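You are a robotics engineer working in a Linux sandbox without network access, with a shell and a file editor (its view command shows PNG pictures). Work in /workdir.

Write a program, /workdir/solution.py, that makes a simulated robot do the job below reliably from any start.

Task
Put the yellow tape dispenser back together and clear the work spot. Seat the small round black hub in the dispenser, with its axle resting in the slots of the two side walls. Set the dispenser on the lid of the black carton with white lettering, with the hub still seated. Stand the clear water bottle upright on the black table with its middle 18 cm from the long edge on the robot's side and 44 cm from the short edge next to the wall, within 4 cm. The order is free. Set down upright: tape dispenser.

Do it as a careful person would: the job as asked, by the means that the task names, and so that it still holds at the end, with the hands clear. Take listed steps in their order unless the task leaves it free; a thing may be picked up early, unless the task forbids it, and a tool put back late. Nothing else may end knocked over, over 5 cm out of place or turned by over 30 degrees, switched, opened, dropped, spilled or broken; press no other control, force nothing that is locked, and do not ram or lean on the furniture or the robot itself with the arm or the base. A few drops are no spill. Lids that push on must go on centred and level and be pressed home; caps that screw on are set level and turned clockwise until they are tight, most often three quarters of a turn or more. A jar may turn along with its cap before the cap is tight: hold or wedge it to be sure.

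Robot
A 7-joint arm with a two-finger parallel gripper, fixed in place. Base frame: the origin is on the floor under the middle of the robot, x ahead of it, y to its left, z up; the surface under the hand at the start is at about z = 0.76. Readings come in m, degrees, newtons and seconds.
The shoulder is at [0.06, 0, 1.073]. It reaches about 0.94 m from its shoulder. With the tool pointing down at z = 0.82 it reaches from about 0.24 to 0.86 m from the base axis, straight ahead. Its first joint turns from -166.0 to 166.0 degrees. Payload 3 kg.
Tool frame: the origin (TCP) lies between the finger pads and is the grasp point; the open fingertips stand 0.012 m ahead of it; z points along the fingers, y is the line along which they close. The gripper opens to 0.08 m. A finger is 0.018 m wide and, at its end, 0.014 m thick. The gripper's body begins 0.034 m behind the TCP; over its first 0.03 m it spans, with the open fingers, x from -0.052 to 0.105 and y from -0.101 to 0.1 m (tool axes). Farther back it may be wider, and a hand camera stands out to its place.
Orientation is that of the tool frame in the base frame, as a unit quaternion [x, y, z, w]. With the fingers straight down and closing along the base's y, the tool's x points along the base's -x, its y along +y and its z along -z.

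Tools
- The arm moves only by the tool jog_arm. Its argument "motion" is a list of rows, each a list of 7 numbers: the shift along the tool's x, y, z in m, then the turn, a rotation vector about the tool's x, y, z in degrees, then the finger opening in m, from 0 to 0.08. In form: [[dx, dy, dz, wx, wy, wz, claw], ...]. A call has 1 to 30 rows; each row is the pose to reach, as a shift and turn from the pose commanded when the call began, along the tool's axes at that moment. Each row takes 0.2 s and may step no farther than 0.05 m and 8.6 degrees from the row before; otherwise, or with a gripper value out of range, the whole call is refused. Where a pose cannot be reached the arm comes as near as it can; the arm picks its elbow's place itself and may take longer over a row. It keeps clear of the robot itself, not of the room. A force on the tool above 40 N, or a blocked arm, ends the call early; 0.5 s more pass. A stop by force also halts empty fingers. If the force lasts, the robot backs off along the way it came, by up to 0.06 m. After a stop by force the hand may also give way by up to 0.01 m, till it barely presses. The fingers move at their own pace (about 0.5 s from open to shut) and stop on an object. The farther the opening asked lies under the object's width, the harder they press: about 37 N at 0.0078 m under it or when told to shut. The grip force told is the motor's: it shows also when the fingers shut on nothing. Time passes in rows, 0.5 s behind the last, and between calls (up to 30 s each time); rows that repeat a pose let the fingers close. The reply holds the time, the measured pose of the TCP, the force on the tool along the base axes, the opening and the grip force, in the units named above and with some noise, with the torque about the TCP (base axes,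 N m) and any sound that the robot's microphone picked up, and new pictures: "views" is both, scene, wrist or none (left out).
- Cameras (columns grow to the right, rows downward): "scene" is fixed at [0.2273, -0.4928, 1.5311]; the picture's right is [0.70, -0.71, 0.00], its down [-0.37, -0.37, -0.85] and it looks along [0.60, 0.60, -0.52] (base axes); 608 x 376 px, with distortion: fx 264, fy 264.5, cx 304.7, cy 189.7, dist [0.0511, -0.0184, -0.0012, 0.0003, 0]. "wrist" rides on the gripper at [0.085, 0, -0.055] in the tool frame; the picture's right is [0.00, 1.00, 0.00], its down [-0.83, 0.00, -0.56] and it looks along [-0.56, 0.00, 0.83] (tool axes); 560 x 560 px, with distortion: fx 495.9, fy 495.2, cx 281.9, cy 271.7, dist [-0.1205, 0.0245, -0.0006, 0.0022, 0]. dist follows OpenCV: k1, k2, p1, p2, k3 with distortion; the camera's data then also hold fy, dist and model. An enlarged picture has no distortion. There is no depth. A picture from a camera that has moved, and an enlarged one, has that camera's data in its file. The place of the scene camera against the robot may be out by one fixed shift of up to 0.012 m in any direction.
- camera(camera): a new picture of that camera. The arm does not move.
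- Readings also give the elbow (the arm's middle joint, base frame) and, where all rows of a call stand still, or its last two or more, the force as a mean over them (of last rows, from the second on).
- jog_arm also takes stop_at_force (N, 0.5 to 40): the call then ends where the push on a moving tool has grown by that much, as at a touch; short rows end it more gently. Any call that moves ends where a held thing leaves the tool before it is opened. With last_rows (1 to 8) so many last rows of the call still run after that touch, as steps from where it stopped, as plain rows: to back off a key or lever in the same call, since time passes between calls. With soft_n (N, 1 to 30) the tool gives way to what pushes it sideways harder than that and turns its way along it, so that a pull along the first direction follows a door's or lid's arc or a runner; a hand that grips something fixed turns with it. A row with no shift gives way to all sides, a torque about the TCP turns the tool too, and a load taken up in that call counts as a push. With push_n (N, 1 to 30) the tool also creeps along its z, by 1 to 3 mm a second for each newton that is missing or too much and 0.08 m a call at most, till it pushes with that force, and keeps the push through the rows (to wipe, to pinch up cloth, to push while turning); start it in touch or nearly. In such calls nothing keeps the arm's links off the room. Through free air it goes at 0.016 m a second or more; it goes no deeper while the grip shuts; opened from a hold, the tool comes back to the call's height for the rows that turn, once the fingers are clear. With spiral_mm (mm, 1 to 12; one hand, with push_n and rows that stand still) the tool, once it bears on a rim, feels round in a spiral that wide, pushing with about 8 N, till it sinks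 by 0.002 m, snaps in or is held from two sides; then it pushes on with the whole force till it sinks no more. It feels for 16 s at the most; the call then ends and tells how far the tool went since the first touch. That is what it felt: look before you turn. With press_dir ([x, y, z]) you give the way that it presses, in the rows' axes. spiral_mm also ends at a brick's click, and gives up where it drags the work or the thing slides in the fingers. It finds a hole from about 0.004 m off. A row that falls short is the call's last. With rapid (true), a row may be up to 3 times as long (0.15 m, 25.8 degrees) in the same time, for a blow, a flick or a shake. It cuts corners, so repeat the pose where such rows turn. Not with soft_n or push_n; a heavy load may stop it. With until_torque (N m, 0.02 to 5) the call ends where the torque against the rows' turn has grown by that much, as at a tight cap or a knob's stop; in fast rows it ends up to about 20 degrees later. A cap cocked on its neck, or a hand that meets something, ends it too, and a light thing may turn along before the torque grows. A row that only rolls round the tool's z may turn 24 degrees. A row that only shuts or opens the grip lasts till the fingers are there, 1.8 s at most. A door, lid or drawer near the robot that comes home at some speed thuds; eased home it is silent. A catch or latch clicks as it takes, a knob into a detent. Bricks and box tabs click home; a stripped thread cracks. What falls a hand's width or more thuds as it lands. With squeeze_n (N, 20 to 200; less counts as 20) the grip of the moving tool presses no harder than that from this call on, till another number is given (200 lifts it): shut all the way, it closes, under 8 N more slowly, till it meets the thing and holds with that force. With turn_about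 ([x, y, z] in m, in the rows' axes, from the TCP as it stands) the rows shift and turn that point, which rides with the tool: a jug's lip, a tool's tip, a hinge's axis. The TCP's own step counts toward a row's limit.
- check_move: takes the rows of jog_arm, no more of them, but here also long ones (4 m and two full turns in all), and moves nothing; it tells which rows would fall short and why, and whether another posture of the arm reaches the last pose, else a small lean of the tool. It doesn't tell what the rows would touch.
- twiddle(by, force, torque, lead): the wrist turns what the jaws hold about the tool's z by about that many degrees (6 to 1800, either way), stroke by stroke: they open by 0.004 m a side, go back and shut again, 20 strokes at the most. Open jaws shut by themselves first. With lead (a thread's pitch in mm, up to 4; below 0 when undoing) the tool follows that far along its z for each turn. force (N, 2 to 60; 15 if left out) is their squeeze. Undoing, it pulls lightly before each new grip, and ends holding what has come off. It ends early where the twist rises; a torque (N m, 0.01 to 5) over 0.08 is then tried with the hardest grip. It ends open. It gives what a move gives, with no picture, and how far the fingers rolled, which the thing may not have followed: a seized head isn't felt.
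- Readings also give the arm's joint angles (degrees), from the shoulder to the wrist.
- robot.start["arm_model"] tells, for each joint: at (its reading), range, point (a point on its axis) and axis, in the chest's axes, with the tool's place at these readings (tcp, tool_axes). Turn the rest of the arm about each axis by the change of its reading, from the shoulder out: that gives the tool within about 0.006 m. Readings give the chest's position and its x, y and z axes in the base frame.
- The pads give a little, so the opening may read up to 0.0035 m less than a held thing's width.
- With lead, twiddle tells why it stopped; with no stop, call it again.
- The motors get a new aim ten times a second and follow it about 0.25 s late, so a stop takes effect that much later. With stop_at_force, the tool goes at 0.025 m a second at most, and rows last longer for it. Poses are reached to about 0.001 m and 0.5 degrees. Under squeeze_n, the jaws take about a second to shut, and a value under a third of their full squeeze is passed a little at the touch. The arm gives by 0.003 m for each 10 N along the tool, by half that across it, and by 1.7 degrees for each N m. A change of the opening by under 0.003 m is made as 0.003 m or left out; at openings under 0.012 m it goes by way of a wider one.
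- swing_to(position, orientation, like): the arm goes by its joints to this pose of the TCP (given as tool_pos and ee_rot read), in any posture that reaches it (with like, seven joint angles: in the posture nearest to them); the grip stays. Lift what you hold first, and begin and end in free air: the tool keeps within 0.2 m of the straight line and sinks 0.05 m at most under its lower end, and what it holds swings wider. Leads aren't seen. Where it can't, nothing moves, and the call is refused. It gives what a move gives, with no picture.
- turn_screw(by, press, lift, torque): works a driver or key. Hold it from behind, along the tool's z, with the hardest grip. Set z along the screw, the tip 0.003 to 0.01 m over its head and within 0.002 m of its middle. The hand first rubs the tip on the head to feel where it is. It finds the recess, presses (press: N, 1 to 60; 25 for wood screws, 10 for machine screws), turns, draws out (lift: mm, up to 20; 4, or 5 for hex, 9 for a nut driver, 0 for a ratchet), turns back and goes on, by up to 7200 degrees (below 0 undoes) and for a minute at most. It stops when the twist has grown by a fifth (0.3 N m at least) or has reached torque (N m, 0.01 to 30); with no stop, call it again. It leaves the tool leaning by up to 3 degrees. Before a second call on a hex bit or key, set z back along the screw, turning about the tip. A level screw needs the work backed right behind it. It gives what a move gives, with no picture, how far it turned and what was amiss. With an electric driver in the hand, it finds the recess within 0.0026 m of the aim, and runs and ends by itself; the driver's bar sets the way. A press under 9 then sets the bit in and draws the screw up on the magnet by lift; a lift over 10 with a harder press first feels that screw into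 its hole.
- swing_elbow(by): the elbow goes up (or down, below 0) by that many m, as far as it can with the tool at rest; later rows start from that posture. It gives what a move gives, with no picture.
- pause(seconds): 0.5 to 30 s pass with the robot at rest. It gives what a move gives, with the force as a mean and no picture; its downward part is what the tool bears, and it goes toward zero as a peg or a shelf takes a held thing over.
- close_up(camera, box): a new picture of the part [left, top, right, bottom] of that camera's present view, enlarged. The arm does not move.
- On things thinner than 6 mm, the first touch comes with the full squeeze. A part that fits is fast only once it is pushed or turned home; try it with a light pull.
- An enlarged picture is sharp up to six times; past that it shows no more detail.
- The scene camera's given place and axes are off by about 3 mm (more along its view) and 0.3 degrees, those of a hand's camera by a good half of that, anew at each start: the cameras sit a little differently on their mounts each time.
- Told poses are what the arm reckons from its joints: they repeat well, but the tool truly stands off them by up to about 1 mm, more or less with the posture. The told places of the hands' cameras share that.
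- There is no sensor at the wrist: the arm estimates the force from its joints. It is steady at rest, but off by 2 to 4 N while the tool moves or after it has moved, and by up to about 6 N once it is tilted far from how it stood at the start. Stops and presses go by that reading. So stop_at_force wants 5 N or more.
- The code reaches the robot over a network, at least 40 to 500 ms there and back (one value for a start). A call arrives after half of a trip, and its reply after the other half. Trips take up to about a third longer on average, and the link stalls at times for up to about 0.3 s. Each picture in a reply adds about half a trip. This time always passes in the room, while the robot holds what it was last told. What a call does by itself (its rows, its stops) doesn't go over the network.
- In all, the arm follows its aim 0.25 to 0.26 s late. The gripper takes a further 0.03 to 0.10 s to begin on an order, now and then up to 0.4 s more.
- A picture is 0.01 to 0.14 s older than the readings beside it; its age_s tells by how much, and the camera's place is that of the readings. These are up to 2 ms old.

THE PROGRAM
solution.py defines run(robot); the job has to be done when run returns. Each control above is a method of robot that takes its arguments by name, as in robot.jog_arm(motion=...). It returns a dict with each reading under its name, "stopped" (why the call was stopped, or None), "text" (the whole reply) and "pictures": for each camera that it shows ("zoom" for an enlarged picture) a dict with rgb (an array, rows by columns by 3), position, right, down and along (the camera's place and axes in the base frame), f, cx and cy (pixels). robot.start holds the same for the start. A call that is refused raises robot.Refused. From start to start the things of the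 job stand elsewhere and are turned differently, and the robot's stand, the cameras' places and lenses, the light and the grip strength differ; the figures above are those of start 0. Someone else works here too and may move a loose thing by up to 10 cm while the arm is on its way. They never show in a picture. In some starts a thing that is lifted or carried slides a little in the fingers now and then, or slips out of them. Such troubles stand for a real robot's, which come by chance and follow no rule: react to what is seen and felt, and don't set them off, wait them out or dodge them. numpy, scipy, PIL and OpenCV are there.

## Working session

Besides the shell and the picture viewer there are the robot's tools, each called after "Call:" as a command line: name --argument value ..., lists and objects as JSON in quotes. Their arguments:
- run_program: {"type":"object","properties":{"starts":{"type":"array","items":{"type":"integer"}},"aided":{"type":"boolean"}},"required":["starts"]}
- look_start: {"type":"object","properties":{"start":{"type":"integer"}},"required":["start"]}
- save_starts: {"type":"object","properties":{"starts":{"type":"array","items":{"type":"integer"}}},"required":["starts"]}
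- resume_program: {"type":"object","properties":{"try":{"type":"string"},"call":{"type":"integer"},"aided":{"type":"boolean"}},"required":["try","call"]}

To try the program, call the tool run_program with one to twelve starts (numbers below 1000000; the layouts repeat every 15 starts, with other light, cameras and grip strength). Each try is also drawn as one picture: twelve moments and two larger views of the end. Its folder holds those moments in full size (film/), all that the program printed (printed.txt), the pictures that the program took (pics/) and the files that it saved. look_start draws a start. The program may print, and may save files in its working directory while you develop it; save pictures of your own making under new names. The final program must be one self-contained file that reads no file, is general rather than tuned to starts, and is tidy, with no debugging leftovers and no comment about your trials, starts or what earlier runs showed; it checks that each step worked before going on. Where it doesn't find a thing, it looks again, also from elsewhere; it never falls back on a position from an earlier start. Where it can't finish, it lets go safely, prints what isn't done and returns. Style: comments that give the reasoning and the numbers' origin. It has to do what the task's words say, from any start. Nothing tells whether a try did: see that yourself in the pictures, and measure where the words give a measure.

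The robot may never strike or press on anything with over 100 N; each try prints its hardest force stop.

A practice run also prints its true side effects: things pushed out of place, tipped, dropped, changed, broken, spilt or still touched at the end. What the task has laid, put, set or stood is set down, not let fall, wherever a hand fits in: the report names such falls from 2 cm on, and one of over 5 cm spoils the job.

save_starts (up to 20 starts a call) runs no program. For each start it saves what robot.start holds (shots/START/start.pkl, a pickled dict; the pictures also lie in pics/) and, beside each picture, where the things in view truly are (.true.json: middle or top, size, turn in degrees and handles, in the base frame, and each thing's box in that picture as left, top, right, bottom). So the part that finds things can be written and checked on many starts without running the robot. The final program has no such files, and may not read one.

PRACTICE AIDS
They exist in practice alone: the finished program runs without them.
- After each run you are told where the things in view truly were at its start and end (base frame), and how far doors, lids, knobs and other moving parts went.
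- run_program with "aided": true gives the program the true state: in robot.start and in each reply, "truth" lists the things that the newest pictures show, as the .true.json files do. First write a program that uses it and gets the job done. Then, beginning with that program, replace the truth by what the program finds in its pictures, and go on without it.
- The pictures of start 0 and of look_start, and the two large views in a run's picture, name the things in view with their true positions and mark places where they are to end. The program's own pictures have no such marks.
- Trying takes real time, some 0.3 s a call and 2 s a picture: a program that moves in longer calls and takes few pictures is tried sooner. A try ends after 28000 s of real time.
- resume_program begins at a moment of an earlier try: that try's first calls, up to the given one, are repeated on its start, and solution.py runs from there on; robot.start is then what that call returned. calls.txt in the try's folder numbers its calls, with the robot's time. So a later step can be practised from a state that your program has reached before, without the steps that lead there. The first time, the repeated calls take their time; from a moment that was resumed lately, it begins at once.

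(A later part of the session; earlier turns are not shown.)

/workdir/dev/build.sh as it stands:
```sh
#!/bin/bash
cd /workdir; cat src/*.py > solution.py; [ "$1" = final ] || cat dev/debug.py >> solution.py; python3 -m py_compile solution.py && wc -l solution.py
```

View /workdir/runs/071_start4/film.png

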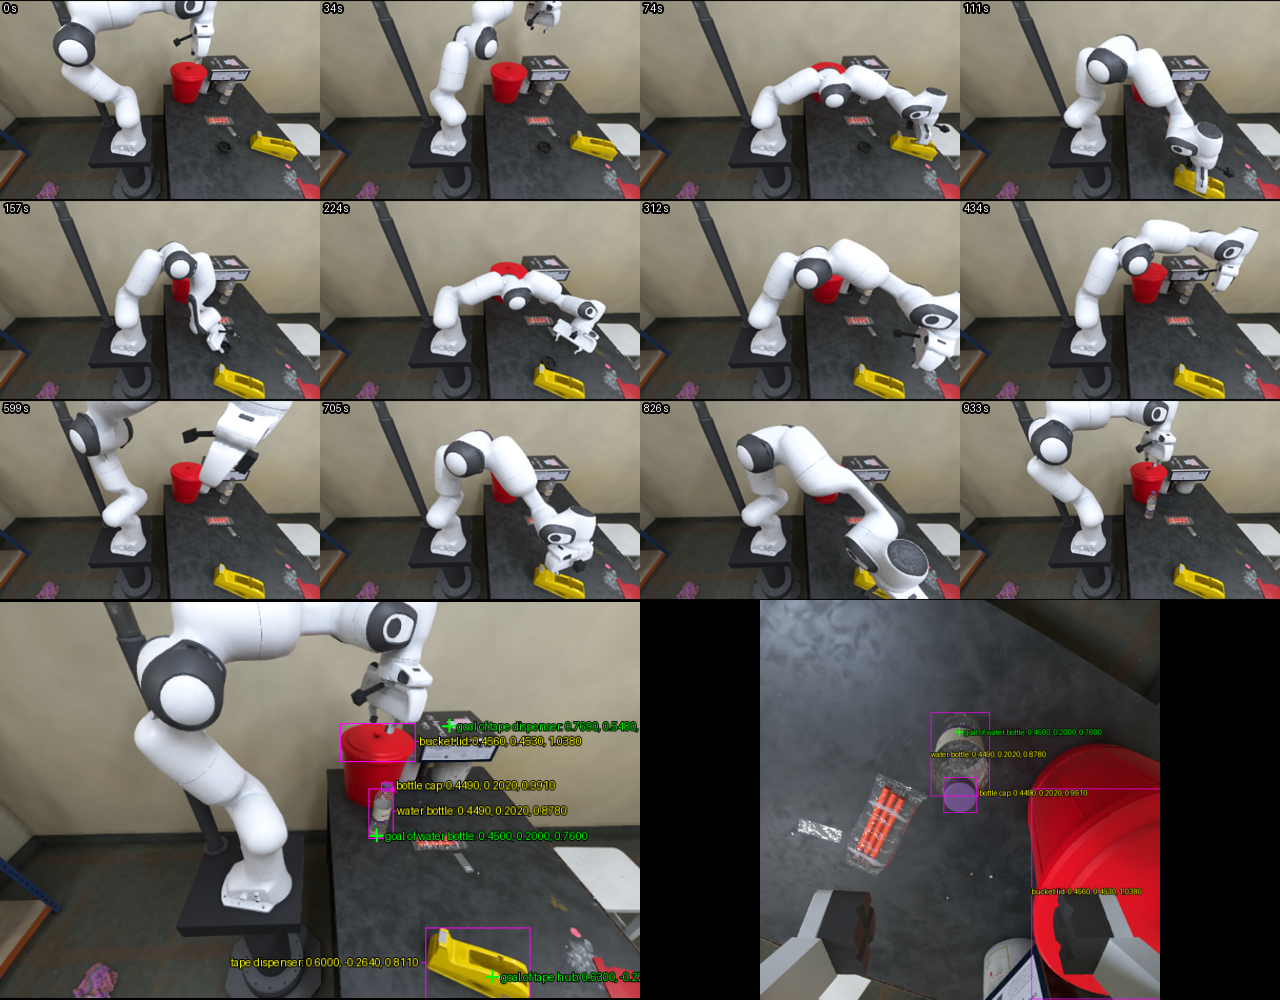

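```bash
cd /workdir; cat runs/04[237]_start*/printed.txt runs/06[79]_start*/printed.txt | sort | uniq -c | sort -rn; echo; grep -l "dispenser is no longer" runs/*/printed.txt; echo; grep -l "not seen in the fingers\|does not go down" runs/*/printed.txt; echo; grep -n -B3 -A6 "> recover" runs/069_start152/log.txt | cut -c1-200 | head -80; cat dev/debug.py
```

```text
     26 Setback: what was held has slipped out of the fingers
      8 Setback: the dispenser is not to be seen
      5 Setback: the dispenser slides in the fingers
      4 Setback: the hub is no longer where it was
      3 Not done: the dispenser does not stand on the lid with its hub seated.
      2 Setback: the hub is not to be seen
      2 Setback: the hub has slid too far in the fingers
      2 Setback: the fingers closed to 0 mm
      1 call cap
      1 Setback: the hub does not go down into the slots
      1 Setback: the dispenser did not come to rest at the height where it should
      1 Setback: the camera can't be brought to look there
      1 Setback: the bottle slides in the fingers
      1 Setback: the arm did not get where it was sent
      1 Setback: no clear way leads to the pose

runs/022_start52/printed.txt
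runs/034_start55/printed.txt
runs/041_start77/printed.txt

runs/022_start46/printed.txt
runs/040_start67/printed.txt
runs/069_start152/printed.txt

14-[  88.3 #53]   clasp None  | q[ 0 60 -4 68 -1 27 97] gap 0.0139 F[-1.9 -0.3  0.4] z 0.8342
15-[  93.0 #56]    stopped: stopped in row 4: the held thing left the tool; the commanded pose is now the measured one [0.7, -1.6, -2.6] 0.0
16-[  93.0 #56] !! SETBACK what was held has slipped out of the fingers
17:[  93.0 #56] > recover
18-[  97.5 #59]   recover None  
19-[ 100.9 #61]   find_dispenser [869.5 -97.4 760.8] az-67.0 zt0.0@59   shares[0.96, 0.96, 0.34, 0.51, 0.11]
20-[ 105.2 #64]   find_hub [ 564.2 -165.7  781.1] az0.0 zt13.3@31   shares[0.7, 0.95, 0.95, 0.95]
21-[ 105.2 #64] > bring_to_work_spot
22-[ 113.3 #69]   refit Dispenser [870.3 -95.2 760.9] az-67.2 zt0.0@-7 shares[0.94]
23-[ 115.3 #71]   refit Dispenser [870.6 -95.8 760.8] az-67.2 zt0.0@-48 shares[0.93]
--
82-[ 338.0 #244]    stopped: stopped in row 3: the force on the tool changed by as much as was asked; the commanded pose now lies on the ro [-2.5, -1.5, -1.3] 0.0733
83-[ 339.2 #245]   feel True  | q[ -50   33    9  105   21   46 -110] gap 0.0733 F[-3.  -1.5 -1. ] z 0.8619
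84-[ 341.6 #247] !! SETBACK the hub does not go down into the slots
85:[ 341.6 #247] > recover
86-[ 350.3 #251]    sunk 1.9 z [ 0.561 -0.166  0.866]
87-[ 354.6 #254]    stopped: stopped in row 7: the force on the tool changed by as much as was asked; the commanded pose now lies on the ro [-2.6, 0.2, -1.1] 0.0733
88-[ 357.0 #256]    stopped: stopped in row 3: the force on the tool changed by as much as was asked; the commanded pose now lies on the ro [-1.5, 0.9, -0.5] 0.0733
89-[ 358.2 #257]   feel True  | q[-11  25  -8 133 136  30  18] gap 0.0733 F[-1.6  0.8 -0.4] z 0.8019
90-[ 362.3 #260]   recover None  
91-[ 368.0 #263]   find_dispenser [ 533.8 -367.7  759.9] az143.1 zt0.0@-19   shares[1.0, 1.0, 0.29, 0.43, 0.08]
--
97-[ 420.8 #294]   feel False  | q[-14  54  -2  80 -10  90 -12] gap 0.0799 F[ 0.1 -1.2 -0.2] z 0.7791
98-[ 420.8 #294]   approach [ 579.4 -193.8  767.4] az90.0 zt0.2@52  
99-[ 426.8 #296] !! SETBACK the fingers closed to 0 mm
100:[ 426.8 #296] > recover
101-[ 431.6 #299]   recover None  
102-[ 436.0 #302]   find_dispenser [ 533.5 -367.6  760.3] az143.1 zt0.0@104   shares[1.0, 1.0, 0.67, 0.67, 0.12]
103-[ 463.8 #315]   find_hub_in_dispenser None   shares[0.03, 0.0, 0.12, 0.09, 0.07, 0.03]
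104-[ 512.2 #339]   find_hub [393.6 -14.8 766. ] az-0.0 zt1.1@50   shares[0.4, 0.37, 0.86, 0.56, 0.62, 0.55]
105-[ 512.2 #339] > take_hub
106-[ 519.0 #344]   refit_hub [394.3 -15.  766.2] az90.0 zt0.5@72 None shares[0.68]
--
108-[ 532.7 #355]   feel False  | q[ -2  27   0 133  -2  65   0] gap 0.0799 F[2.4 0.  0.4] z 0.7778
109-[ 532.7 #355]   approach [394.2 -14.7 765.9] az90.0 zt0.4@59  
110-[ 538.7 #357] !! SETBACK the fingers closed to 0 mm
111:[ 538.7 #357] > recover
112-[ 543.5 #360]   recover None  
113-[ 547.1 #362]   find_dispenser [ 533.5 -368.2  760.2] az143.1 zt0.0@37   shares[1.0, 1.0, 0.32, 0.54, 0.08]
114-[ 574.2 #374]   find_hub_in_dispenser None   shares[0.03, 0.0, 0.15, 0.05, 0.03, 0.03]
115-[ 810.6 #496] !! SETBACK the hub is not to be seen shares[0.21, 0.18, 0.22, 0.23, 0.25, 0.21]
116:[ 810.6 #496] > recover
117-[ 810.6 #496]   recover None  
118-[ 814.7 #498]   find_dispenser [ 533.9 -367.5  760.1] az143.1 zt0.0@-4   shares[1.0, 1.0, 0.54, 0.29, 0.09]
119-[ 843.0 #511]   find_hub_in_dispenser None   shares[0.03, 0.0, 0.15, 0.06, 0.09, 0.03]
120-[1077.3 #626] !! SETBACK the hub is not to be seen shares[0.11, 0.14, 0.18, 0.19, 0.16, 0.17]
121:[1077.3 #626] > recover
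122-[1077.3 #626]   recover None  
123-[1082.6 #628]   find_dispenser [ 533.5 -367.8  760.3] az143.1 zt0.0@101   shares[1.0, 1.0, 0.68, 0.67, 0.1]
124-[1110.1 #641]   find_hub_in_dispenser None   shares[0.07, 0.0, 0.11, 0.04, 0.06, 0.07]
125-[1130.7 #651] Traceback (most recent call last):
126-  File "solution.py", line 1738, in _jobrun
127-    try: _run(self)

# ======== dev only ========
import time as _t, traceback as _tb
np.set_printoptions(suppress=True,linewidth=200)
_CAP=650; _TRUTH={}; _CLK=[0]; _N=[0]
def _s(x):
    if isinstance(x,Pose): return f'{(x.at*1000).round(1)} az{bearing(x.x):.1f} zt{angle(x.z,Z):.1f}@{bearing(x.z):.0f}'
    if isinstance(x,np.ndarray): return str((x*1000).round(1))
    if isinstance(x,float): return f'{x:.3f}'
    if isinstance(x,tuple): return '('+', '.join(_s(y) for y in x)+')'
    return str(x)[:40]
_LOG=open('log.txt','w'); _TR=open('trace.txt','w')
def _p(*a): print(f'[{_CLK[0]:6.1f} #{_N[0]}]',*a,file=_LOG,flush=True)
_note=Arm.note
def note(self,reply):
    _CLK[0]=reply.get('clock',0); _N[0]+=reply is not self.robot.start
    for t in reply.get('truth') or []:
        o=_TRUTH.get(t['name']); _TRUTH[t['name']]=t
        c=lambda t: np.array(t.get('centre',t.get('top',[0,0,0])))
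        if o and np.linalg.norm(c(o)-c(t))>0.012 and not any(w in t['name'] for w in ('crumb','scrap','seat','cap','fondant','petal')) and not (self.load_width and t['name'] in ('tape hub','tape dispenser','water bottle')): _p('   (moved',t['name'],c(o),'->',c(t),t.get('yaw'),t.get('tilt'),')')
    print(f"{_N[0]} {_CLK[0]:.1f} p{reply['tool_pos']} r{reply['ee_rot']} q{np.round(reply['joint angles']).astype(int).tolist()} gap {reply['finger_gap']} {reply['grasp_force']} F{reply['ft_force']} T{reply['ft_torque']}",file=_TR,flush=True)
    if reply.get('stopped'): _p('   stopped:',reply['stopped'][:110],reply['ft_force'],reply['finger_gap'])
    if reply.get('sound'): _p('   sound:',reply['sound'])
    if _N[0]>_CAP: raise SystemExit('call cap')
    return _note(self,reply)
Arm.note=note
def _wrap(cls,name,truth=None,enter=False):
    f=getattr(cls,name)
    def g(self,*a,**k):
        if enter: _p('>',name)
        r=f(self,*a,**k); t=_TRUTH.get(truth); arm=self if cls is Arm else self.arm
        _p(' ',name,_s(r),(f"| true {t.get('centre',t.get('top'))} {t.get('yaw')} {t.get('tilt')}" if t else ''),(f'| q{arm.joints.round().astype(int)} gap {arm.gap} F{arm.force} z {arm.tool.at[2]:.4f}' if cls is Arm else ''))
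        return r
    setattr(cls,name,g)
for n,t in dict(find_lid='carton top',find_dispenser='tape dispenser',find_hub='tape hub',find_bottle='water bottle',find_hub_in_dispenser='tape hub',hub_in_hand=None,aim_at_slots='tape dispenser',approach=None).items(): _wrap(Job,n,t)
for n in ('survey','calibrate','bring_to_work_spot','bring_to_lid','right_dispenser','take_hub','seat_hub','move_bottle','recover'): _wrap(Job,n,None,True)
for n in ('feel','clasp'): _wrap(Arm,n)
_sunk=Job.sunk
def sunk(self,last=[0]):
    r=_sunk(self)
    if abs(r-last[0])>0.0015 and r>0.001: _p('   sunk',round(r*1e3,1),'z',self.arm.tool.at.round(3))
    last[0]=r; return r
Job.sunk=sunk
_refit=refit
def refit(model,picture,pose):
    r=_refit(model,picture,pose); _p('  refit',model.__name__,_s(r)); return r
_fit=fit
def fit(model,guess,pictures,loose,reaches,*a):
    r=_fit(model,guess,pictures,loose,reaches,*a); _SH.append(round(float(r[1]),2)); return r
_SH=[]
_p0=_p
def _p(*a):
    if _SH: a=a+(f'shares{_SH[-6:]}',); _SH.clear()
    _p0(*a)
_si=Setback.__init__
def _init(self,*a): _p('!! SETBACK',*a); _si(self,*a)
Setback.__init__=_init
_run=Job.run
def _jobrun(self):
    try: _run(self)
    except BaseException: _p(_tb.format_exc()); raise
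    finally: _p('end mount',(self.arm.mount_error[:3]*1e3).round(2),np.degrees(self.arm.mount_error[3:]).round(2),'goal',self.bottle_goal)
Job.run=_jobrun
_rh=refit_hub
def refit_hub(picture,pose):
    r=_rh(picture,pose); t=_TRUTH.get('tape hub'); _p('  refit_hub',_s(r),t and (t['centre'],t['tilt'])); return r
```

```bash
cd /workdir; cat src/20_vision.py | sed -n 1,360p
```

```text
# ---------------------------------------------------------------- pictures

# The colour measures are ratios or wide margins, so the light's cast does not matter.
CHANNELS = {
    "light": lambda r, g, b: (r + g + b) / 3,
    "grey": lambda r, g, b: np.log((r + g + b) / 3 + 8),
    "yellow": lambda r, g, b: np.clip(np.minimum(r, g) - 1.2 * b, 0, None),
    "pure yellow": lambda r, g, b: (np.minimum(r / 0.8, g / 0.6) - 2 * b) / (np.maximum(r / 0.8, g / 0.6) + 25),
    "purple": lambda r, g, b: np.clip(100 * np.log((np.minimum(r, b) + 8) / (np.maximum(g, 0.6 * r) + 8)), 0, 40),
    "red": lambda r, g, b: np.log((r + 8) / (np.maximum(g, b) + 8)),
    "bluish": lambda r, g, b: np.log((b + 8) / ((r + g) / 2 + 8)),
    "coloured": lambda r, g, b: np.log((np.max([r, g, b], 0) + 8) / (np.min([r, g, b], 0) + 8)),
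}
# Corners of a finger, from its pad outward and from the tip back to the gripper's body.
FINGER = MM * np.array([(x, y, z) for x in (-12, 12) for y, z in ((-1, 14), (17, 14), (-1, -34), (34, -34))])


class Picture:
    """A picture of the hand camera, with the parts that the fingers cover marked as hidden."""

    def __init__(self, data, tool, gap, mount_error):
        self.rgb = np.asarray(data["rgb"], np.float32)
        self.tool = tool
        self.camera = Pose(data["position"], np.c_[data["right"], data["down"], data["along"]])
        self.f = data["f"]
        self.lens = np.array([[self.f, 0, data["cx"]], [0, data.get("fy", self.f), data["cy"]], [0, 0, 1]])
        self.distortion = np.array(data.get("dist", np.zeros(5)), float)
        self.channels = {}
        self.correct(mount_error)
        self.hidden = np.pad(np.zeros(np.subtract(self.rgb.shape[:2], 4), np.uint8), 2, constant_values=1)
        for side in (1, -1):
            self.paint(self.hidden, tool((FINGER + gap / 2 * Y) * [1, side, 1]))

    def correct(self, mount_error):
        """Moves the camera by a twist given in the tool's axes."""
        self.camera = self.camera.twisted((mount_error.reshape(2, 3) @ self.tool.axes.T).ravel())
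        self.eye = self.camera.at

    def channel(self, name, blur=0.8):
        if (name, blur) not in self.channels:
            self.channels[name, blur] = CHANNELS[name](*cv2.split(cv2.GaussianBlur(self.rgb, (0, 0), blur)))
        return self.channels[name, blur]

    def pixels(self, points):
        local = self.camera.local(points)
        # The lens model holds only near the field of view; points beyond are kept outside the picture.
        x, y = np.moveaxis(np.clip(local[..., :2] / np.maximum(local[..., 2:], 1e-4), -0.9, 0.9), -1, 0)
        k1, k2, p1, p2, k3 = self.distortion
        r = x * x + y * y
        radial = 1 + r * (k1 + r * (k2 + r * k3))
        bent = np.stack([x * radial + 2 * p1 * x * y + p2 * (r + 2 * x * x),
                         y * radial + 2 * p2 * x * y + p1 * (r + 2 * y * y)], -1)
        return bent * np.diag(self.lens)[:2] + self.lens[:2, 2]

    def rays(self, pixels):
        flat = cv2.undistortPoints(np.reshape(pixels, (-1, 1, 2)).astype(float), self.lens, self.distortion)
        return unit(np.insert(flat.reshape(np.shape(pixels)), 2, 1, -1) @ self.camera.axes.T)

    def on_plane(self, pixels, height):
        rays = self.rays(pixels)
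        return self.eye + rays * (height - self.eye[2]) / np.minimum(rays[..., 2:], -0.05)

    def sample(self, image, points):
        """The image's values at these points in the room, and whether they are in view."""
        where = np.moveaxis(self.pixels(points)[..., ::-1], -1, 0)
        return map_coordinates(image, where, order=1), map_coordinates(self.hidden, where, order=0, cval=1) == 0

    def paint(self, mask, corners):
        """Fills the outline of a convex body into a mask of any resolution."""
        pixels = self.pixels(corners) * len(mask) / len(self.rgb)
        cv2.fillConvexPoly(mask, cv2.convexHull((16 * pixels).astype(np.int32)), 1, shift=4)

    def blobs(self, mask, least):
        """Pixel lists of a mask's connected parts, the largest first."""
        _, labels, stats, _ = cv2.connectedComponentsWithStats((mask & (self.hidden == 0)).astype(np.uint8))
        areas = stats[1:, cv2.CC_STAT_AREA]
        return [np.argwhere(labels == k + 1)[:, ::-1] for k in np.argsort(-areas)[:25] if areas[k] >= least]

    def edges(self, model, points, normals, reach):
        """For each model point: the way along its normal to the strongest edge within reach,
        whether there is such an edge, and whether the point is in view."""
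        steps = np.linspace(-1, 1, 25)[:, None] * (reach + 2.5 * self.pixel_size(points))
        profile, seen = self.sample(self.channel(model.channel), points + steps[..., None] * normals)
        slope = signed(profile[:-4] - profile[4:], model.falls) / (profile.mean(0) + 8)
        peak, each = slope.argmax(0), np.arange(len(points))
        inner = np.clip(peak, 1, len(slope) - 2)
        before, at, after = (slope[inner + k, each] for k in (-1, 0, 1))
        fraction = 0.5 * (before - after) / np.minimum(before - 2 * at + after, -1e-6)
        way = steps[inner + 2, each] + np.clip(fraction, -1, 1) * (steps[1] - steps[0])
        seen = seen.all(0)
        return way, seen & (peak == inner) & (at > model.contrast), seen

    def pixel_size(self, points):
        return np.linalg.norm(points - self.eye, axis=-1) / self.f


def signed(drop, falls):
    """An edge's strength, given whether its channel is to fall (1), rise (-1) or do either (0)."""
    return np.where(falls == 0, np.abs(drop), falls * drop)


def outline(model, pose, picture):
    points, normals = model.edges(pose.local(picture.eye))
    return pose(points), normals @ pose.axes.T


def slack(xy=0.0, z=0.0, tilt=0.0, yaw=0.0):
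    """How far a fit may stray from its first guess (metres and degrees, one sigma, base axes)."""
    return np.r_[xy, xy, z, np.radians([tilt, tilt, yaw])] + 1e-6


def fit(model, guess, pictures, loose, reaches, mount_loose=slack()):
    """Draws the model's outline onto the edges in the pictures (Gauss-Newton, with a search that
    narrows through the reaches, in mm). Gives the pose, the share of the outline in view that lies
    on an edge, and the error of the camera's mount, as far as that was left loose."""
    pose, mount = guess, np.zeros(6)
    stiffness = 1 / np.r_[loose, mount_loose] ** 2
    for reach in reaches:
        normal_matrix, pull = np.diag(stiffness), -stiffness * np.r_[guess.twist_to(pose), mount]
        hits = in_view = 0
        for picture in pictures:
            points, normals = outline(model, pose, picture)
            way, found, seen = picture.edges(model, points, normals, reach * MM)
            noise = 0.3 * MM + picture.pixel_size(points)
            weight = found / (noise ** 2 + (way * noise / (noise + reach * MM / 4)) ** 2 * 4)
            rows = np.c_[normals, np.cross(points - pose.at, normals), -normals @ picture.tool.axes,
                         -np.cross(points - picture.eye, normals) @ picture.tool.axes]
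            normal_matrix += rows.T @ (rows * weight[:, None])
            pull += rows.T @ (weight * way)
            hits, in_view = hits + (found & (np.abs(way) < 1.3 * noise)).sum(), in_view + seen.sum()
        step = np.linalg.solve(normal_matrix, pull)
        pose, mount = pose.twisted(step[:6]), mount + step[6:]
        for picture in pictures:
            picture.correct(step[6:])
    return pose, hits / max(in_view, 30), mount


def best_of(fits, least_share):
    """The pose of the fit with the largest share, or None if none has enough."""
    pose, share, *_ = max(fits, key=lambda result: result[1], default=(None, 0))
    return pose if share > least_share else None


def line_edges(corners, eye, spacing):
    """Points along straight edges (pairs of corners), with their normals across the line of sight."""
    counts = np.maximum(1, np.linalg.norm(corners[:, 1] - corners[:, 0], axis=1) // spacing).astype(int)
    share = np.concatenate([(np.arange(n) + 0.5) / n for n in counts])[:, None]
    start, end = np.repeat(corners, counts, 0).swapaxes(0, 1)
    return start + share * (end - start), unit(np.cross(start - eye, end - eye))


def hull_edges(corners, eye, spacing):
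    """The same for the outline of a convex body, with the normals pointing outward."""
    seen = (corners - eye) @ axes_from(corners.mean(0) - eye, np.array([0.3, 0.5, 0.8]))
    hull = cv2.convexHull(np.float32(seen[:, :2] / seen[:, 2:]), clockwise=True, returnPoints=False)
    return line_edges(corners[np.c_[hull, np.roll(hull, -1)]], eye, spacing)


# ---------------------------------------------------------------- the dispenser

def mirrored(points):
    return MM * np.array([(u, side * v, z) for u, v, z in points for side in (1, -1)])


class Dispenser:
    """Frame: origin under the middle of the base, x toward the cutter, z up. The shape was
    measured from outlines in many views: convex parts, each the hull of balls of 3 mm radius."""
    channel, falls, contrast = "yellow", 1, 0.2
    ROUNDING = 3 * MM
    WALL = MM * np.array([(u, side, z) for u, v, z in (
        (-95.3, 23.5, 57.8), (-88.5, 29.2, 69.4), (-81.6, 28.6, 75.6), (-69.4, 26.3, 81.7),
        (-54.9, 24.8, 84.1), (-35.7, 25.0, 82.2), (-14.8, 24.7, 79.0), (4.7, 24.9, 74.5),
        (25.6, 26.3, 67.8), (-86.9, 32.1, 56.9)) for side in (v, 18)])
    PARTS = [
        WALL, WALL * [1, -1, 1],
        mirrored([(-103.7, 27.2, 5.7), (-96.6, 35.2, 5.1), (-91.6, 37.9, 5.4), (96.7, 37.9, 5.2),
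                  (100.9, 35.5, 5.0)]),                                                      # foot
        mirrored([(-100.8, 25.0, 8.7), (-94.0, 31.9, 8.0), (-87.8, 34.5, 7.9), (97.4, 36.9, 8.7),
                  (100.1, 35.9, 7.6), (98.7, 28.3, 48.0), (-94.7, 25.5, 59.4), (-88.0, 31.4, 59.5),
                  (56.8, 28.4, 56.4), (25.3, 25.7, 67.8)]),                                  # body
        mirrored([(65.1, 27.4, 57.4), (96.0, 27.6, 50.3), (82.3, 16.7, 96.6), (93.9, 17.2, 93.9)]),
        mirrored([(83.8, 18.7, 95.6), (98.6, 19.3, 95.9), (86.0, 19.5, 102.1), (98.4, 19.4, 102.0)]),
    ]
    FOOT = mirrored([(-104, 41, 0), (104, 41, 0)])
    MIDDLE = 45 * MM * Z
    SEAT = MM * np.array([-33.4, 0, 72.5])      # middle of the hub with its axle down in the slots
    TOPPLED = 98    # how far it has tipped when it lies on one of its tapering sides

    @classmethod
    def edges(cls, eye):
        sides = [hull_edges(part, eye, 3 * MM) for part in cls.PARTS]
        points, normals = (np.vstack(column) for column in zip(*sides))
        points += cls.ROUNDING * normals
        # A point is on the outline of the whole if it lies inside no rounded part's cone of sight.
        outer = np.all([((points - eye) @ faces.T).max(1) > 0.99 * cls.ROUNDING for _, faces in sides], 0)
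        return points[outer], normals[outer]


def tipped(side, degrees):
    """The dispenser's pose in its own frame after tipping about one long edge of its foot."""
    edge = Pose(41 * MM * side * Y)
    return edge @ Pose(np.zeros(3), turn(X, -side * degrees)) @ edge.inverse()


def match_dispenser(picture, blob, resting):
    """Tries each resting pose on a yellow blob, sliding it until the centroids meet.
    Gives the poses with the overlap of their outlines, the best first."""
    shrink = 4
    in_view = picture.hidden[::shrink, ::shrink] == 0
    target = np.zeros(picture.hidden.shape, np.uint8)
    target[blob[:, 1], blob[:, 0]] = 1
    cv2.drawContours(target, cv2.findContours(target, cv2.RETR_EXTERNAL, cv2.CHAIN_APPROX_SIMPLE)[0], -1, 1, -1)
    target = (target[::shrink, ::shrink] > 0) & in_view
    matches = []
    for pose in resting:
        middle = pose(Dispenser.MIDDLE)
        aim = picture.on_plane(shrink * np.argwhere(target).mean(0)[::-1], middle[2])
        for _ in range(4):
            pose = pose.shifted(aim - middle)
            drawn = np.zeros(target.shape, np.uint8)
            for part in Dispenser.PARTS:
                picture.paint(drawn, pose(part))
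            drawn = (drawn > 0) & in_view
            if not drawn.any():
                break
            middle = picture.on_plane(shrink * np.argwhere(drawn).mean(0)[::-1], middle[2])
        matches.append(((drawn & target).sum() / (drawn | target).sum(), pose))
    return sorted(matches, key=lambda match: -match[0])


def spot_dispenser(pictures, bases):
    """The dispenser's pose, or None. It is one of the bases, shifted and turned on the level."""
    resting = [Pose(np.zeros(3), turn(Z, yaw)) @ base for base in bases for yaw in range(0, 360, 15)]
    blobs = []
    for picture in pictures:
        # Pale highlights cut through the yellow, so narrow gaps are closed.
        yellow = cv2.morphologyEx(np.uint8(picture.channel("pure yellow") > 0.3), cv2.MORPH_CLOSE, np.ones((17, 17)))
        blobs += [(picture, blob) for blob in picture.blobs(yellow > 0, 1200)[:2]]
    fits = [fit(Dispenser, guess, [picture], slack(xy=0.03, z=MM, yaw=20), (14, 10, 6, 4, 2, 2))
            for picture, blob in sorted(blobs, key=lambda pair: -len(pair[1]))[:3]
            for overlap, guess in match_dispenser(picture, blob, resting)[:5] if overlap > 0.6]
    return best_of(fits, 0.6)


# ---------------------------------------------------------------- the hub

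class Hub:
    """Frame: origin in the middle, z along the axle."""
    RADIUS = 37.5 * MM
    # Rims and the axle's ends, with 2 mm to spare.
    BODY = MM * np.vstack([ring(24) * r + side * z * Z for r, z in ((40, 15), (3, 23.5)) for side in (1, -1)])
    # Lying, it rests on one end of the axle and on the rim. After a fall it may also lie level, and lower.
    LYING_HEIGHT, LYING_TILT, LEVEL_HEIGHT = 21.2 * MM, 12.8, 6 * MM


class HubFace:
    """The circles on the face of the hub that is turned to the eye. For each: radius, height, number of
    points, and whether the picture gets darker (1) or lighter (-1) outward or may do either (0).
    Without that last, one circle passes for its neighbour."""
    channel, contrast = "light", 0.03

    def __init__(self, *circles):
        counts = [circle[2] for circle in circles]
        self.radius, self.height, _, self.falls = np.repeat(circles, counts, 0).T
        self.spokes = np.vstack([ring(count) for count in counts])

    def edges(self, eye):
        side = np.sign(eye[2])
        points = MM * (self.radius[:, None] * self.spokes + side * self.height[:, None] * Z)
        return points, side * unit(np.cross(np.cross(Z, self.spokes), eye - points))


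# Both faces show the rim, a boss and the axle's end; only one has an inner ring as well.
HUB_CIRCLES = (36.9, 13.45, 72, 0), (32.95, 13.45, 72, -1), (7.1, 15.05, 24, 0), (2.85, 21.5, 12, 0)
PLAIN_FACE = HubFace(*HUB_CIRCLES)
RINGED_FACE = HubFace(*HUB_CIRCLES, (22.1, 9.45, 48, 1), (19.95, 9.45, 48, -1))


def shifts_within(*spans):
    """Shifts up to these spans (mm) along x, y and z, closer together than the hub's circles."""
    return MM * grid(*(np.arange(-span, span + 0.1, 1.5) for span in spans)).reshape(-1, 3)


def face_fits(face, picture, guesses, shifts, loose):
    """The circles lie too close together for a fit to find them from afar, so each guess is first
    tried at each shift, and then fitted from the best of them."""
    for guess in guesses:
        points, normals = (column[::2] for column in outline(face, guess, picture))
        grey = picture.channel("grey", max(0.8, round(0.6 * MM / picture.pixel_size(guess.at), 1)))
        (inner, seen_in), (outer, seen_out) = (picture.sample(grey, points + shifts[:, None] + way * normals)
                                               for way in (-0.8 * MM, 0.8 * MM))
        score = (np.clip(signed(inner - outer, face.falls[::2]), -0.2, 0.2) * seen_in * seen_out).sum(1)
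        yield fit(face, guess.shifted(shifts[score.argmax()]), [picture], loose, (1.5, 1.2, 0.8, 0.6))


def match_hub(picture, guesses, shifts, loose, least_share):
    """The hub's pose, or None. The plain face has fewer circles to tell it from other round things,
    so more of them have to fit."""
    return (best_of(face_fits(RINGED_FACE, picture, guesses, shifts, loose), least_share)
            or best_of(face_fits(PLAIN_FACE, picture, guesses, shifts, loose), least_share + 0.1))


def dark_discs(pictures, middle, span, roundness):
    """Places on the table, within span of the middle, that are darker over the hub's width than all
    round it; the best first. A hub that lies level shines like the table, so edges along its rim
    may count too, by the weight given; rolls of tape then score as well."""
    cell = 3 * MM
    ground = grid(*(np.arange(m - span, m + span, cell) for m in middle[:2]), [TABLE_Z + 0.028])[:, :, 0]
    disc = cv2.getStructuringElement(cv2.MORPH_ELLIPSE, (21, 21)).astype(np.float32)
    around = np.round(ring(8)[:, :2] * 0.055 / cell).astype(int)
    # Directions are complex numbers; squared, they are the same for rising and falling edges.
    spokes = grid(*[cell * np.arange(-14, 15)] * 2) @ [1, 1j]
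    rim = (np.abs(np.abs(spokes) - 36 * MM) < cell) * np.exp(-2j * np.angle(spokes))
    total, count = np.zeros((2, *ground.shape[:2]))
    for picture in pictures:
        grey, seen = picture.sample(picture.channel("grey"), ground)
        colour = picture.sample(picture.channel("coloured"), ground)[0]
        inside, tint, whole = (cv2.filter2D(np.float32(image), -1, disc / disc.sum()) for image in (grey, colour, seen))
        smooth = cv2.blur(np.where(seen, grey, inside), (5, 5))
        # The second darkest side counts, as the hub's shadow or a neighbour may darken one.
        darker = np.sort([np.roll(smooth, step, (0, 1)) for step in around], 0)[1] - inside
        slope = np.stack(np.gradient(grey), -1) @ [1, 1j]
        edged = fftconvolve(slope ** 2 / (np.abs(slope) ** 2 + 0.03 ** 2), rim / np.abs(rim).sum(), "same").real
        total += np.where(whole > 0.97, (np.minimum(darker, 0.6) + roundness * edged) * (tint < 0.3), 0)
        count += whole > 0.97
    score = np.float32(total / (count + 0.3))
    peaks = (score == cv2.dilate(score, disc.astype(np.uint8))) & (score > 0.08)
    return ground[peaks][np.argsort(-score[peaks])]


def spot_lying_hub(picture, place):
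    """The pose of a hub that lies at about this place in a close picture, or None."""
    level, tilted = (np.r_[place[:2], TABLE_Z + height] for height in (Hub.LEVEL_HEIGHT, Hub.LYING_HEIGHT))
    guesses = [Pose(level)] + [Pose(tilted, turn(heading(a), Hub.LYING_TILT)) for a in range(0, 360, 30)]
    return match_hub(picture, guesses, shifts_within(18, 18, 0), slack(xy=0.01, z=0.3 * MM, tilt=5), 0.6)


def spot_standing_hub(picture, place):
    """The same for a hub that stands on its rim, with a face turned more or less to the camera."""
    at = np.r_[place[:2], TABLE_Z + Hub.RADIUS]
    facing = bearing(picture.eye - at)
    guesses = [Pose(at, axes_from(heading(facing + a), Z)) for a in range(-55, 56, 5)]
    return match_hub(picture, guesses, shifts_within(21, 21, 0), slack(xy=0.01, z=0.5 * MM, tilt=1, yaw=5), 0.7)


def spot_hub_in(picture, dispenser):
    """The pose of a hub between the dispenser's walls, or None. If its axle has missed the slots, it
    rests on the walls' tops, 9 to 18 mm higher. Either way no yellow shows through its upper half."""
    hide_dispenser(picture)
    seated = Pose(dispenser(Dispenser.SEAT), axes_from(dispenser.y, Z))
    on_walls = [seated.shifted(MM * (along * dispenser.x + 13.5 * Z)) for along in range(-30, 31, 12)]
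    searches = ([seated], shifts_within(3, 0, 3)), (on_walls, shifts_within(6, 0, 4.5))
    upper_half = MM * grid((-12, 0, 12), [0], (14, 22, 30)).reshape(-1, 3) @ dispenser.axes.T
    fits = [(hub, share) for face, (guesses, shifts) in product((RINGED_FACE, PLAIN_FACE), searches)
            for hub, share, _ in face_fits(face, picture, guesses, shifts @ dispenser.axes.T, slack(MM, MM, 2, 2))
            if picture.sample(picture.hidden, hub.at + upper_half)[1].mean() > 0.8]
    return best_of(fits, 0.6)
```

```bash
cd /workdir; dev/build.sh final; awk 'length>120' src/*.py; cp -r src src_bak_072; cp solution.py dev/solution_072_final.py
```

```text
1694 solution.py
```

Call:
run_program --starts '[156,157,158,159,160,161,162,163,164,165,166,167]'

```text
start 156: the program ran to its end; ended at 373 s after 191 calls; force stops 0; side effects: none; picture: runs/072_start156/film.png
truly, at the start (base frame, m): tape hub middle [0.565, -0.165, 0.781], turned 120.0 degrees; dispenser hub seat top [0.873, 0.102, 0.796], turned -179.0 degrees; tape dispenser middle [0.873, 0.136, 0.811], turned -179.0 degrees; carton top top [0.719, 0.448, 1.034], turned 90.0 degrees; water bottle middle [0.722, 0.261, 0.878], turned 38.0 degrees; black work table top [0.61, -0.287, 0.76], turned 90.0 degrees
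truly, at the end (base frame, m): tape hub middle [0.753, 0.447, 1.107], turned 0.0 degrees; dispenser hub seat top [0.753, 0.447, 1.07], turned -90.0 degrees; tape dispenser middle [0.72, 0.447, 1.085], turned -90.0 degrees; carton top top [0.719, 0.448, 1.034], turned 90.0 degrees; water bottle middle [0.402, 0.101, 0.878], turned 38.0 degrees; black work table top [0.61, -0.287, 0.76], turned 90.0 degrees; bottle cap middle [0.402, 0.101, 0.991], turned 38.0 degrees; bucket lid middle [0.406, 0.353, 1.038], turned 90.0 degrees
truly, parts that move: carton lid turns from 0 (shut) to 115 (open) degrees: -0 at the start, -0 to -0 on the way, -0 at the end

start 157: the program ran to its end; ended at 478 s after 286 calls; force stops 1, the hardest at 40 N; side effects: none; picture: runs/072_start157/film.png
truly, at the start (base frame, m): tape hub middle [0.615, -0.015, 0.781], turned 120.0 degrees; dispenser hub seat top [0.897, 0.226, 0.796], turned -5.0 degrees; tape dispenser middle [0.894, 0.193, 0.811], turned -5.0 degrees; carton top top [0.769, 0.598, 1.034], turned 90.0 degrees; water bottle middle [0.772, 0.411, 0.878], turned 38.0 degrees; black work table top [0.66, -0.137, 0.76], turned 90.0 degrees; bucket lid middle [0.456, 0.503, 1.038], turned 90.0 degrees
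truly, at the end (base frame, m): tape hub middle [0.673, 0.608, 1.107], turned 88.0 degrees; tape dispenser middle [0.67, 0.575, 1.085], turned -3.0 degrees; carton top top [0.769, 0.598, 1.034], turned 90.0 degrees; water bottle middle [0.449, 0.254, 0.878], turned 39.0 degrees; bottle cap middle [0.449, 0.254, 0.991], turned 39.0 degrees; bucket lid middle [0.456, 0.503, 1.038], turned 90.0 degrees
truly, parts that move: carton lid turns from 0 (shut) to 115 (open) degrees: -0 at the start, -0 to -0 on the way, -0 at the end
Setback: what was held has slipped out of the fingers
Setback: the fingers touched something on their way to the dispenser
Setback: what was held has slipped out of the fingers

start 158: the program ran to its end; ended at 439 s after 228 calls; force stops 0; side effects: none; picture: runs/072_start158/film.png
truly, at the start (base frame, m): tape hub middle [0.565, -0.115, 0.781], turned 120.0 degrees; dispenser hub seat top [0.857, 0.183, 0.796], turned -13.0 degrees; tape dispenser middle [0.85, 0.151, 0.811], turned -13.0 degrees; carton top top [0.719, 0.498, 1.034], turned 90.0 degrees; water bottle middle [0.722, 0.311, 0.878], turned 38.0 degrees; black work table top [0.61, -0.237, 0.76], turned 90.0 degrees; bucket lid middle [0.406, 0.403, 1.038], turned 90.0 degrees
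truly, at the end (base frame, m): tape hub middle [0.733, 0.519, 1.107], turned 45.0 degrees; tape dispenser middle [0.709, 0.495, 1.085], turned -45.0 degrees; water bottle middle [0.402, 0.151, 0.878], turned 54.0 degrees; black work table top [0.61, -0.237, 0.76], turned 90.0 degrees; bottle cap middle [0.402, 0.151, 0.991], turned 54.0 degrees; bucket lid middle [0.406, 0.403, 1.038], turned 90.0 degrees
truly, parts that move: carton lid turns from 0 (shut) to 115 (open) degrees: -0 at the start, -0 to -0 on the way, -0 at the end
Setback: what was held has slipped out of the fingers

start 159: the program ran to its end; ended at 650 s after 481 calls; force stops 0; side effects: dispenser tipped; dispenser on the floor; picture: runs/072_start159/film.png
truly, at the start (base frame, m): tape hub middle [0.565, -0.165, 0.781], turned 120.0 degrees; dispenser hub seat top [0.919, -0.049, 0.796], turned -19.0 degrees; tape dispenser middle [0.909, -0.08, 0.811], turned -19.0 degrees; carton top top [0.719, 0.448, 1.034], turned 90.0 degrees; water bottle middle [0.722, 0.261, 0.878], turned 38.0 degrees; black work table top [0.61, -0.287, 0.76], turned 90.0 degrees; bucket lid middle [0.406, 0.353, 1.038], turned 90.0 degrees
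truly, at the end (base frame, m): tape hub middle [0.565, -0.165, 0.781], turned 120.0 degrees; carton top top [0.719, 0.448, 1.034], turned 90.0 degrees; water bottle middle [0.4, 0.099, 0.878], turned 54.0 degrees; black work table top [0.61, -0.287, 0.76], turned 90.0 degrees; bottle cap middle [0.4, 0.099, 0.991], turned 54.0 degrees; bucket lid middle [0.406, 0.353, 1.038], turned 90.0 degrees; red bucket middle [0.406, 0.353, 0.888], turned 90.0 degrees
truly, parts that move: carton lid turns from 0 (shut) to 115 (open) degrees: -0 at the start, -0 to -0 on the way, -0 at the end
Setback: what was held has slipped out of the fingers
Setback: what was held has slipped out of the fingers
Setback: the dispenser is not to be seen
Setback: the dispenser is not to be seen
Setback: the dispenser is not to be seen
Setback: the dispenser is not to be seen
Setback: what was held has slipped out of the fingers
Setback: the dispenser is not to be seen
Setback: the dispenser is not to be seen
Setback: the dispenser is not to be seen
Setback: the dispenser is not to be seen
Not done: the dispenser does not stand on the lid with its hub seated.

start 160: the program ran to its end; ended at 332 s after 183 calls; force stops 0; side effects: none; picture: runs/072_start160/film.png
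truly, at the start (base frame, m): tape hub middle [0.565, -0.115, 0.781], turned 120.0 degrees; dispenser hub seat top [0.866, 0.177, 0.796], turned 115.0 degrees; tape dispenser middle [0.896, 0.192, 0.811], turned 115.0 degrees; carton top top [0.719, 0.498, 1.034], turned 90.0 degrees; water bottle middle [0.722, 0.311, 0.878], turned 38.0 degrees; black work table top [0.61, -0.237, 0.76], turned 90.0 degrees; bucket lid middle [0.406, 0.403, 1.038], turned 90.0 degrees; red bucket middle [0.406, 0.403, 0.888], turned 90.0 degrees
truly, at the end (base frame, m): tape hub middle [0.736, 0.519, 1.107], turned 45.0 degrees; tape dispenser middle [0.711, 0.495, 1.085], turned -45.0 degrees; water bottle middle [0.399, 0.154, 0.878], turned 68.0 degrees; black work table top [0.61, -0.237, 0.76], turned 90.0 degrees; bottle cap middle [0.399, 0.154, 0.991], turned 68.0 degrees; bucket lid middle [0.406, 0.403, 1.038], turned 90.0 degrees
truly, parts that move: carton lid turns from 0 (shut) to 115 (open) degrees: -0 at the start, -0 to -0 on the way, -0 at the end

start 161: the program ran to its end; ended at 299 s after 183 calls; force stops 0; side effects: none; picture: runs/072_start161/film.png
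truly, at the start (base frame, m): tape hub middle [0.389, -0.481, 0.781], turned 75.0 degrees; dispenser hub seat top [0.493, -0.6, 0.796], turned 57.0 degrees; tape dispenser middle [0.521, -0.618, 0.811], turned 57.0 degrees; carton top top [0.931, -0.156, 1.034], turned 45.0 degrees; water bottle middle [0.801, -0.291, 0.878], turned -7.0 degrees; black work table top [0.334, -0.599, 0.76], turned 45.0 degrees
truly, at the end (base frame, m): tape hub middle [0.907, -0.213, 1.107], turned -45.0 degrees; dispenser hub seat top [0.908, -0.214, 1.07], turned -135.0 degrees; tape dispenser middle [0.884, -0.19, 1.085], turned -135.0 degrees; water bottle middle [0.46, -0.177, 0.878], turned -7.0 degrees; bottle cap middle [0.46, -0.177, 0.991], turned -7.0 degrees; bucket lid middle [0.643, -0.002, 1.038], turned 45.0 degrees
truly, parts that move: carton lid turns from 0 (shut) to 115 (open) degrees: -0 at the start, -0 to -0 on the way, -0 at the end

start 162: the program ran to its end; ended at 308 s after 188 calls; force stops 0; side effects: none; picture: runs/072_start162/film.png
truly, at the start (base frame, m): tape hub middle [0.615, -0.065, 0.781], turned 120.0 degrees; dispenser hub seat top [0.926, -0.078, 0.796], turned -123.0 degrees; tape dispenser middle [0.898, -0.059, 0.811], turned -123.0 degrees; carton top top [0.769, 0.548, 1.034], turned 90.0 degrees; water bottle middle [0.772, 0.361, 0.878], turned 38.0 degrees; black work table top [0.66, -0.187, 0.76], turned 90.0 degrees; bucket lid middle [0.456, 0.453, 1.038], turned 90.0 degrees
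truly, at the end (base frame, m): tape hub middle [0.783, 0.49, 1.107], turned -1.0 degrees; dispenser hub seat top [0.784, 0.49, 1.07], turned -90.0 degrees; tape dispenser middle [0.75, 0.49, 1.085], turned -90.0 degrees; water bottle middle [0.456, 0.201, 0.878], turned 53.0 degrees; black work table top [0.66, -0.187, 0.76], turned 90.0 degrees; bottle cap middle [0.456, 0.201, 0.991], turned 53.0 degrees; bucket lid middle [0.456, 0.453, 1.038], turned 90.0 degrees
truly, parts that move: carton lid turns from 0 (shut) to 115 (open) degrees: -0 at the start, -0 to -0 on the way, -0 at the end

start 163: the program ran to its end; ended at 303 s after 184 calls; force stops 0; side effects: none; picture: runs/072_start163/film.png
truly, at the start (base frame, m): tape hub middle [0.565, -0.015, 0.781], turned 120.0 degrees; dispenser hub seat top [0.847, 0.136, 0.796], turned -172.0 degrees; tape dispenser middle [0.843, 0.169, 0.811], turned -172.0 degrees; carton top top [0.719, 0.598, 1.034], turned 90.0 degrees; water bottle middle [0.722, 0.411, 0.878], turned 38.0 degrees; black work table top [0.61, -0.137, 0.76], turned 90.0 degrees; bucket lid middle [0.406, 0.503, 1.038], turned 90.0 degrees
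truly, at the end (base frame, m): tape hub middle [0.741, 0.54, 1.107], turned 0.0 degrees; dispenser hub seat top [0.741, 0.541, 1.07], turned -90.0 degrees; tape dispenser middle [0.708, 0.541, 1.085], turned -90.0 degrees; water bottle middle [0.399, 0.251, 0.878], turned 53.0 degrees; black work table top [0.61, -0.137, 0.76], turned 90.0 degrees; bottle cap middle [0.399, 0.251, 0.991], turned 53.0 degrees; bucket lid middle [0.406, 0.503, 1.038], turned 90.0 degrees
truly, parts that move: carton lid turns from 0 (shut) to 115 (open) degrees: -0 at the start, -0 to -0 on the way, -0 at the end

start 164: the program ran to its end; ended at 414 s after 258 calls; force stops 0; side effects: none; picture: runs/072_start164/film.png
truly, at the start (base frame, m): tape hub middle [0.565, -0.015, 0.781], turned 120.0 degrees; dispenser hub seat top [0.875, -0.011, 0.796], turned 176.0 degrees; tape dispenser middle [0.877, 0.022, 0.811], turned 176.0 degrees; carton top top [0.719, 0.598, 1.034], turned 90.0 degrees; water bottle middle [0.722, 0.411, 0.878], turned 38.0 degrees; black work table top [0.61, -0.137, 0.76], turned 90.0 degrees; bucket lid middle [0.406, 0.503, 1.038], turned 90.0 degrees; red bucket middle [0.406, 0.503, 0.888], turned 90.0 degrees
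truly, at the end (base frame, m): tape hub middle [0.744, 0.539, 1.107], turned 0.0 degrees; dispenser hub seat top [0.743, 0.54, 1.07], turned -90.0 degrees; tape dispenser middle [0.71, 0.54, 1.085], turned -90.0 degrees; water bottle middle [0.4, 0.245, 0.878], turned 37.0 degrees; black work table top [0.61, -0.137, 0.76], turned 90.0 degrees; bottle cap middle [0.4, 0.245, 0.991], turned 37.0 degrees; bucket lid middle [0.406, 0.503, 1.038], turned 90.0 degrees
truly, parts that move: carton lid turns from 0 (shut) to 115 (open) degrees: -0 at the start, -0 to -0 on the way, -0 at the end
Setback: what was held has slipped out of the fingers
Setback: what was held has slipped out of the fingers

start 165: the program ran to its end; ended at 276 s after 151 calls; force stops 0; side effects: none; picture: runs/072_start165/film.png
truly, at the start (base frame, m): tape hub middle [0.565, -0.065, 0.781], turned 120.0 degrees; dispenser hub seat top [0.79, -0.128, 0.796], turned 171.0 degrees; tape dispenser middle [0.795, -0.095, 0.811], turned 171.0 degrees; carton top top [0.719, 0.548, 1.034], turned 90.0 degrees; water bottle middle [0.722, 0.361, 0.878], turned 38.0 degrees; black work table top [0.61, -0.187, 0.76], turned 90.0 degrees
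truly, at the end (base frame, m): tape hub middle [0.743, 0.492, 1.107], turned 1.0 degrees; dispenser hub seat top [0.743, 0.491, 1.07], turned -90.0 degrees; tape dispenser middle [0.71, 0.491, 1.085], turned -90.0 degrees; water bottle middle [0.4, 0.2, 0.878], turned 38.0 degrees; black work table top [0.61, -0.187, 0.76], turned 90.0 degrees; bottle cap middle [0.4, 0.2, 0.991], turned 38.0 degrees; bucket lid middle [0.406, 0.453, 1.038], turned 90.0 degrees
truly, parts that move: carton lid turns from 0 (shut) to 115 (open) degrees: -0 at the start, -0 to -0 on the way, -0 at the end

start 166: the program ran to its end; ended at 286 s after 182 calls; force stops 0; side effects: none; picture: runs/072_start166/film.png
truly, at the start (base frame, m): tape hub middle [0.565, -0.115, 0.781], turned 120.0 degrees; dispenser hub seat top [0.876, 0.103, 0.796], turned -83.0 degrees; tape dispenser middle [0.843, 0.099, 0.811], turned -83.0 degrees; carton top top [0.719, 0.498, 1.034], turned 90.0 degrees; water bottle middle [0.722, 0.311, 0.878], turned 38.0 degrees; black work table top [0.61, -0.237, 0.76], turned 90.0 degrees
truly, at the end (base frame, m): tape hub middle [0.733, 0.522, 1.107], turned 46.0 degrees; tape dispenser middle [0.709, 0.498, 1.085], turned -45.0 degrees; water bottle middle [0.4, 0.151, 0.878], turned 68.0 degrees; black work table top [0.61, -0.237, 0.76], turned 90.0 degrees; bottle cap middle [0.4, 0.151, 0.991], turned 68.0 degrees; bucket lid middle [0.406, 0.403, 1.038], turned 90.0 degrees
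truly, parts that move: carton lid turns from 0 (shut) to 115 (open) degrees: -0 at the start, -0 to -0 on the way, -0 at the end

start 167: the program ran to its end; ended at 289 s after 189 calls; force stops 0; side effects: none; picture: runs/072_start167/film.png
truly, at the start (base frame, m): tape hub middle [0.565, -0.165, 0.781], turned 120.0 degrees; dispenser hub seat top [0.952, -0.016, 0.796], turned -7.0 degrees; tape dispenser middle [0.948, -0.049, 0.811], turned -7.0 degrees; carton top top [0.719, 0.448, 1.034], turned 90.0 degrees; water bottle middle [0.722, 0.261, 0.878], turned 38.0 degrees; bucket lid middle [0.406, 0.353, 1.038], turned 90.0 degrees; bottle cap middle [0.722, 0.261, 0.991], turned 38.0 degrees; carton lid middle [0.719, 0.446, 1.033], turned to -0.0 degrees (shut 0.0, open 115.0); berry filling pail lid middle [0.603, 0.452, 0.936], turned 82.0 degrees
truly, at the end (base frame, m): tape hub middle [0.753, 0.446, 1.107], turned 0.0 degrees; dispenser hub seat top [0.753, 0.445, 1.07], turned -91.0 degrees; tape dispenser middle [0.72, 0.446, 1.085], turned -91.0 degrees; carton top top [0.719, 0.448, 1.034], turned 90.0 degrees; water bottle middle [0.4, 0.106, 0.878], turned 68.0 degrees; bottle cap middle [0.4, 0.106, 0.991], turned 68.0 degrees; bucket lid middle [0.406, 0.353, 1.038], turned 90.0 degrees
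truly, parts that move: carton lid turns from 0 (shut) to 115 (open) degrees: -0 at the start, -0 to -0 on the way, -0 at the end
```

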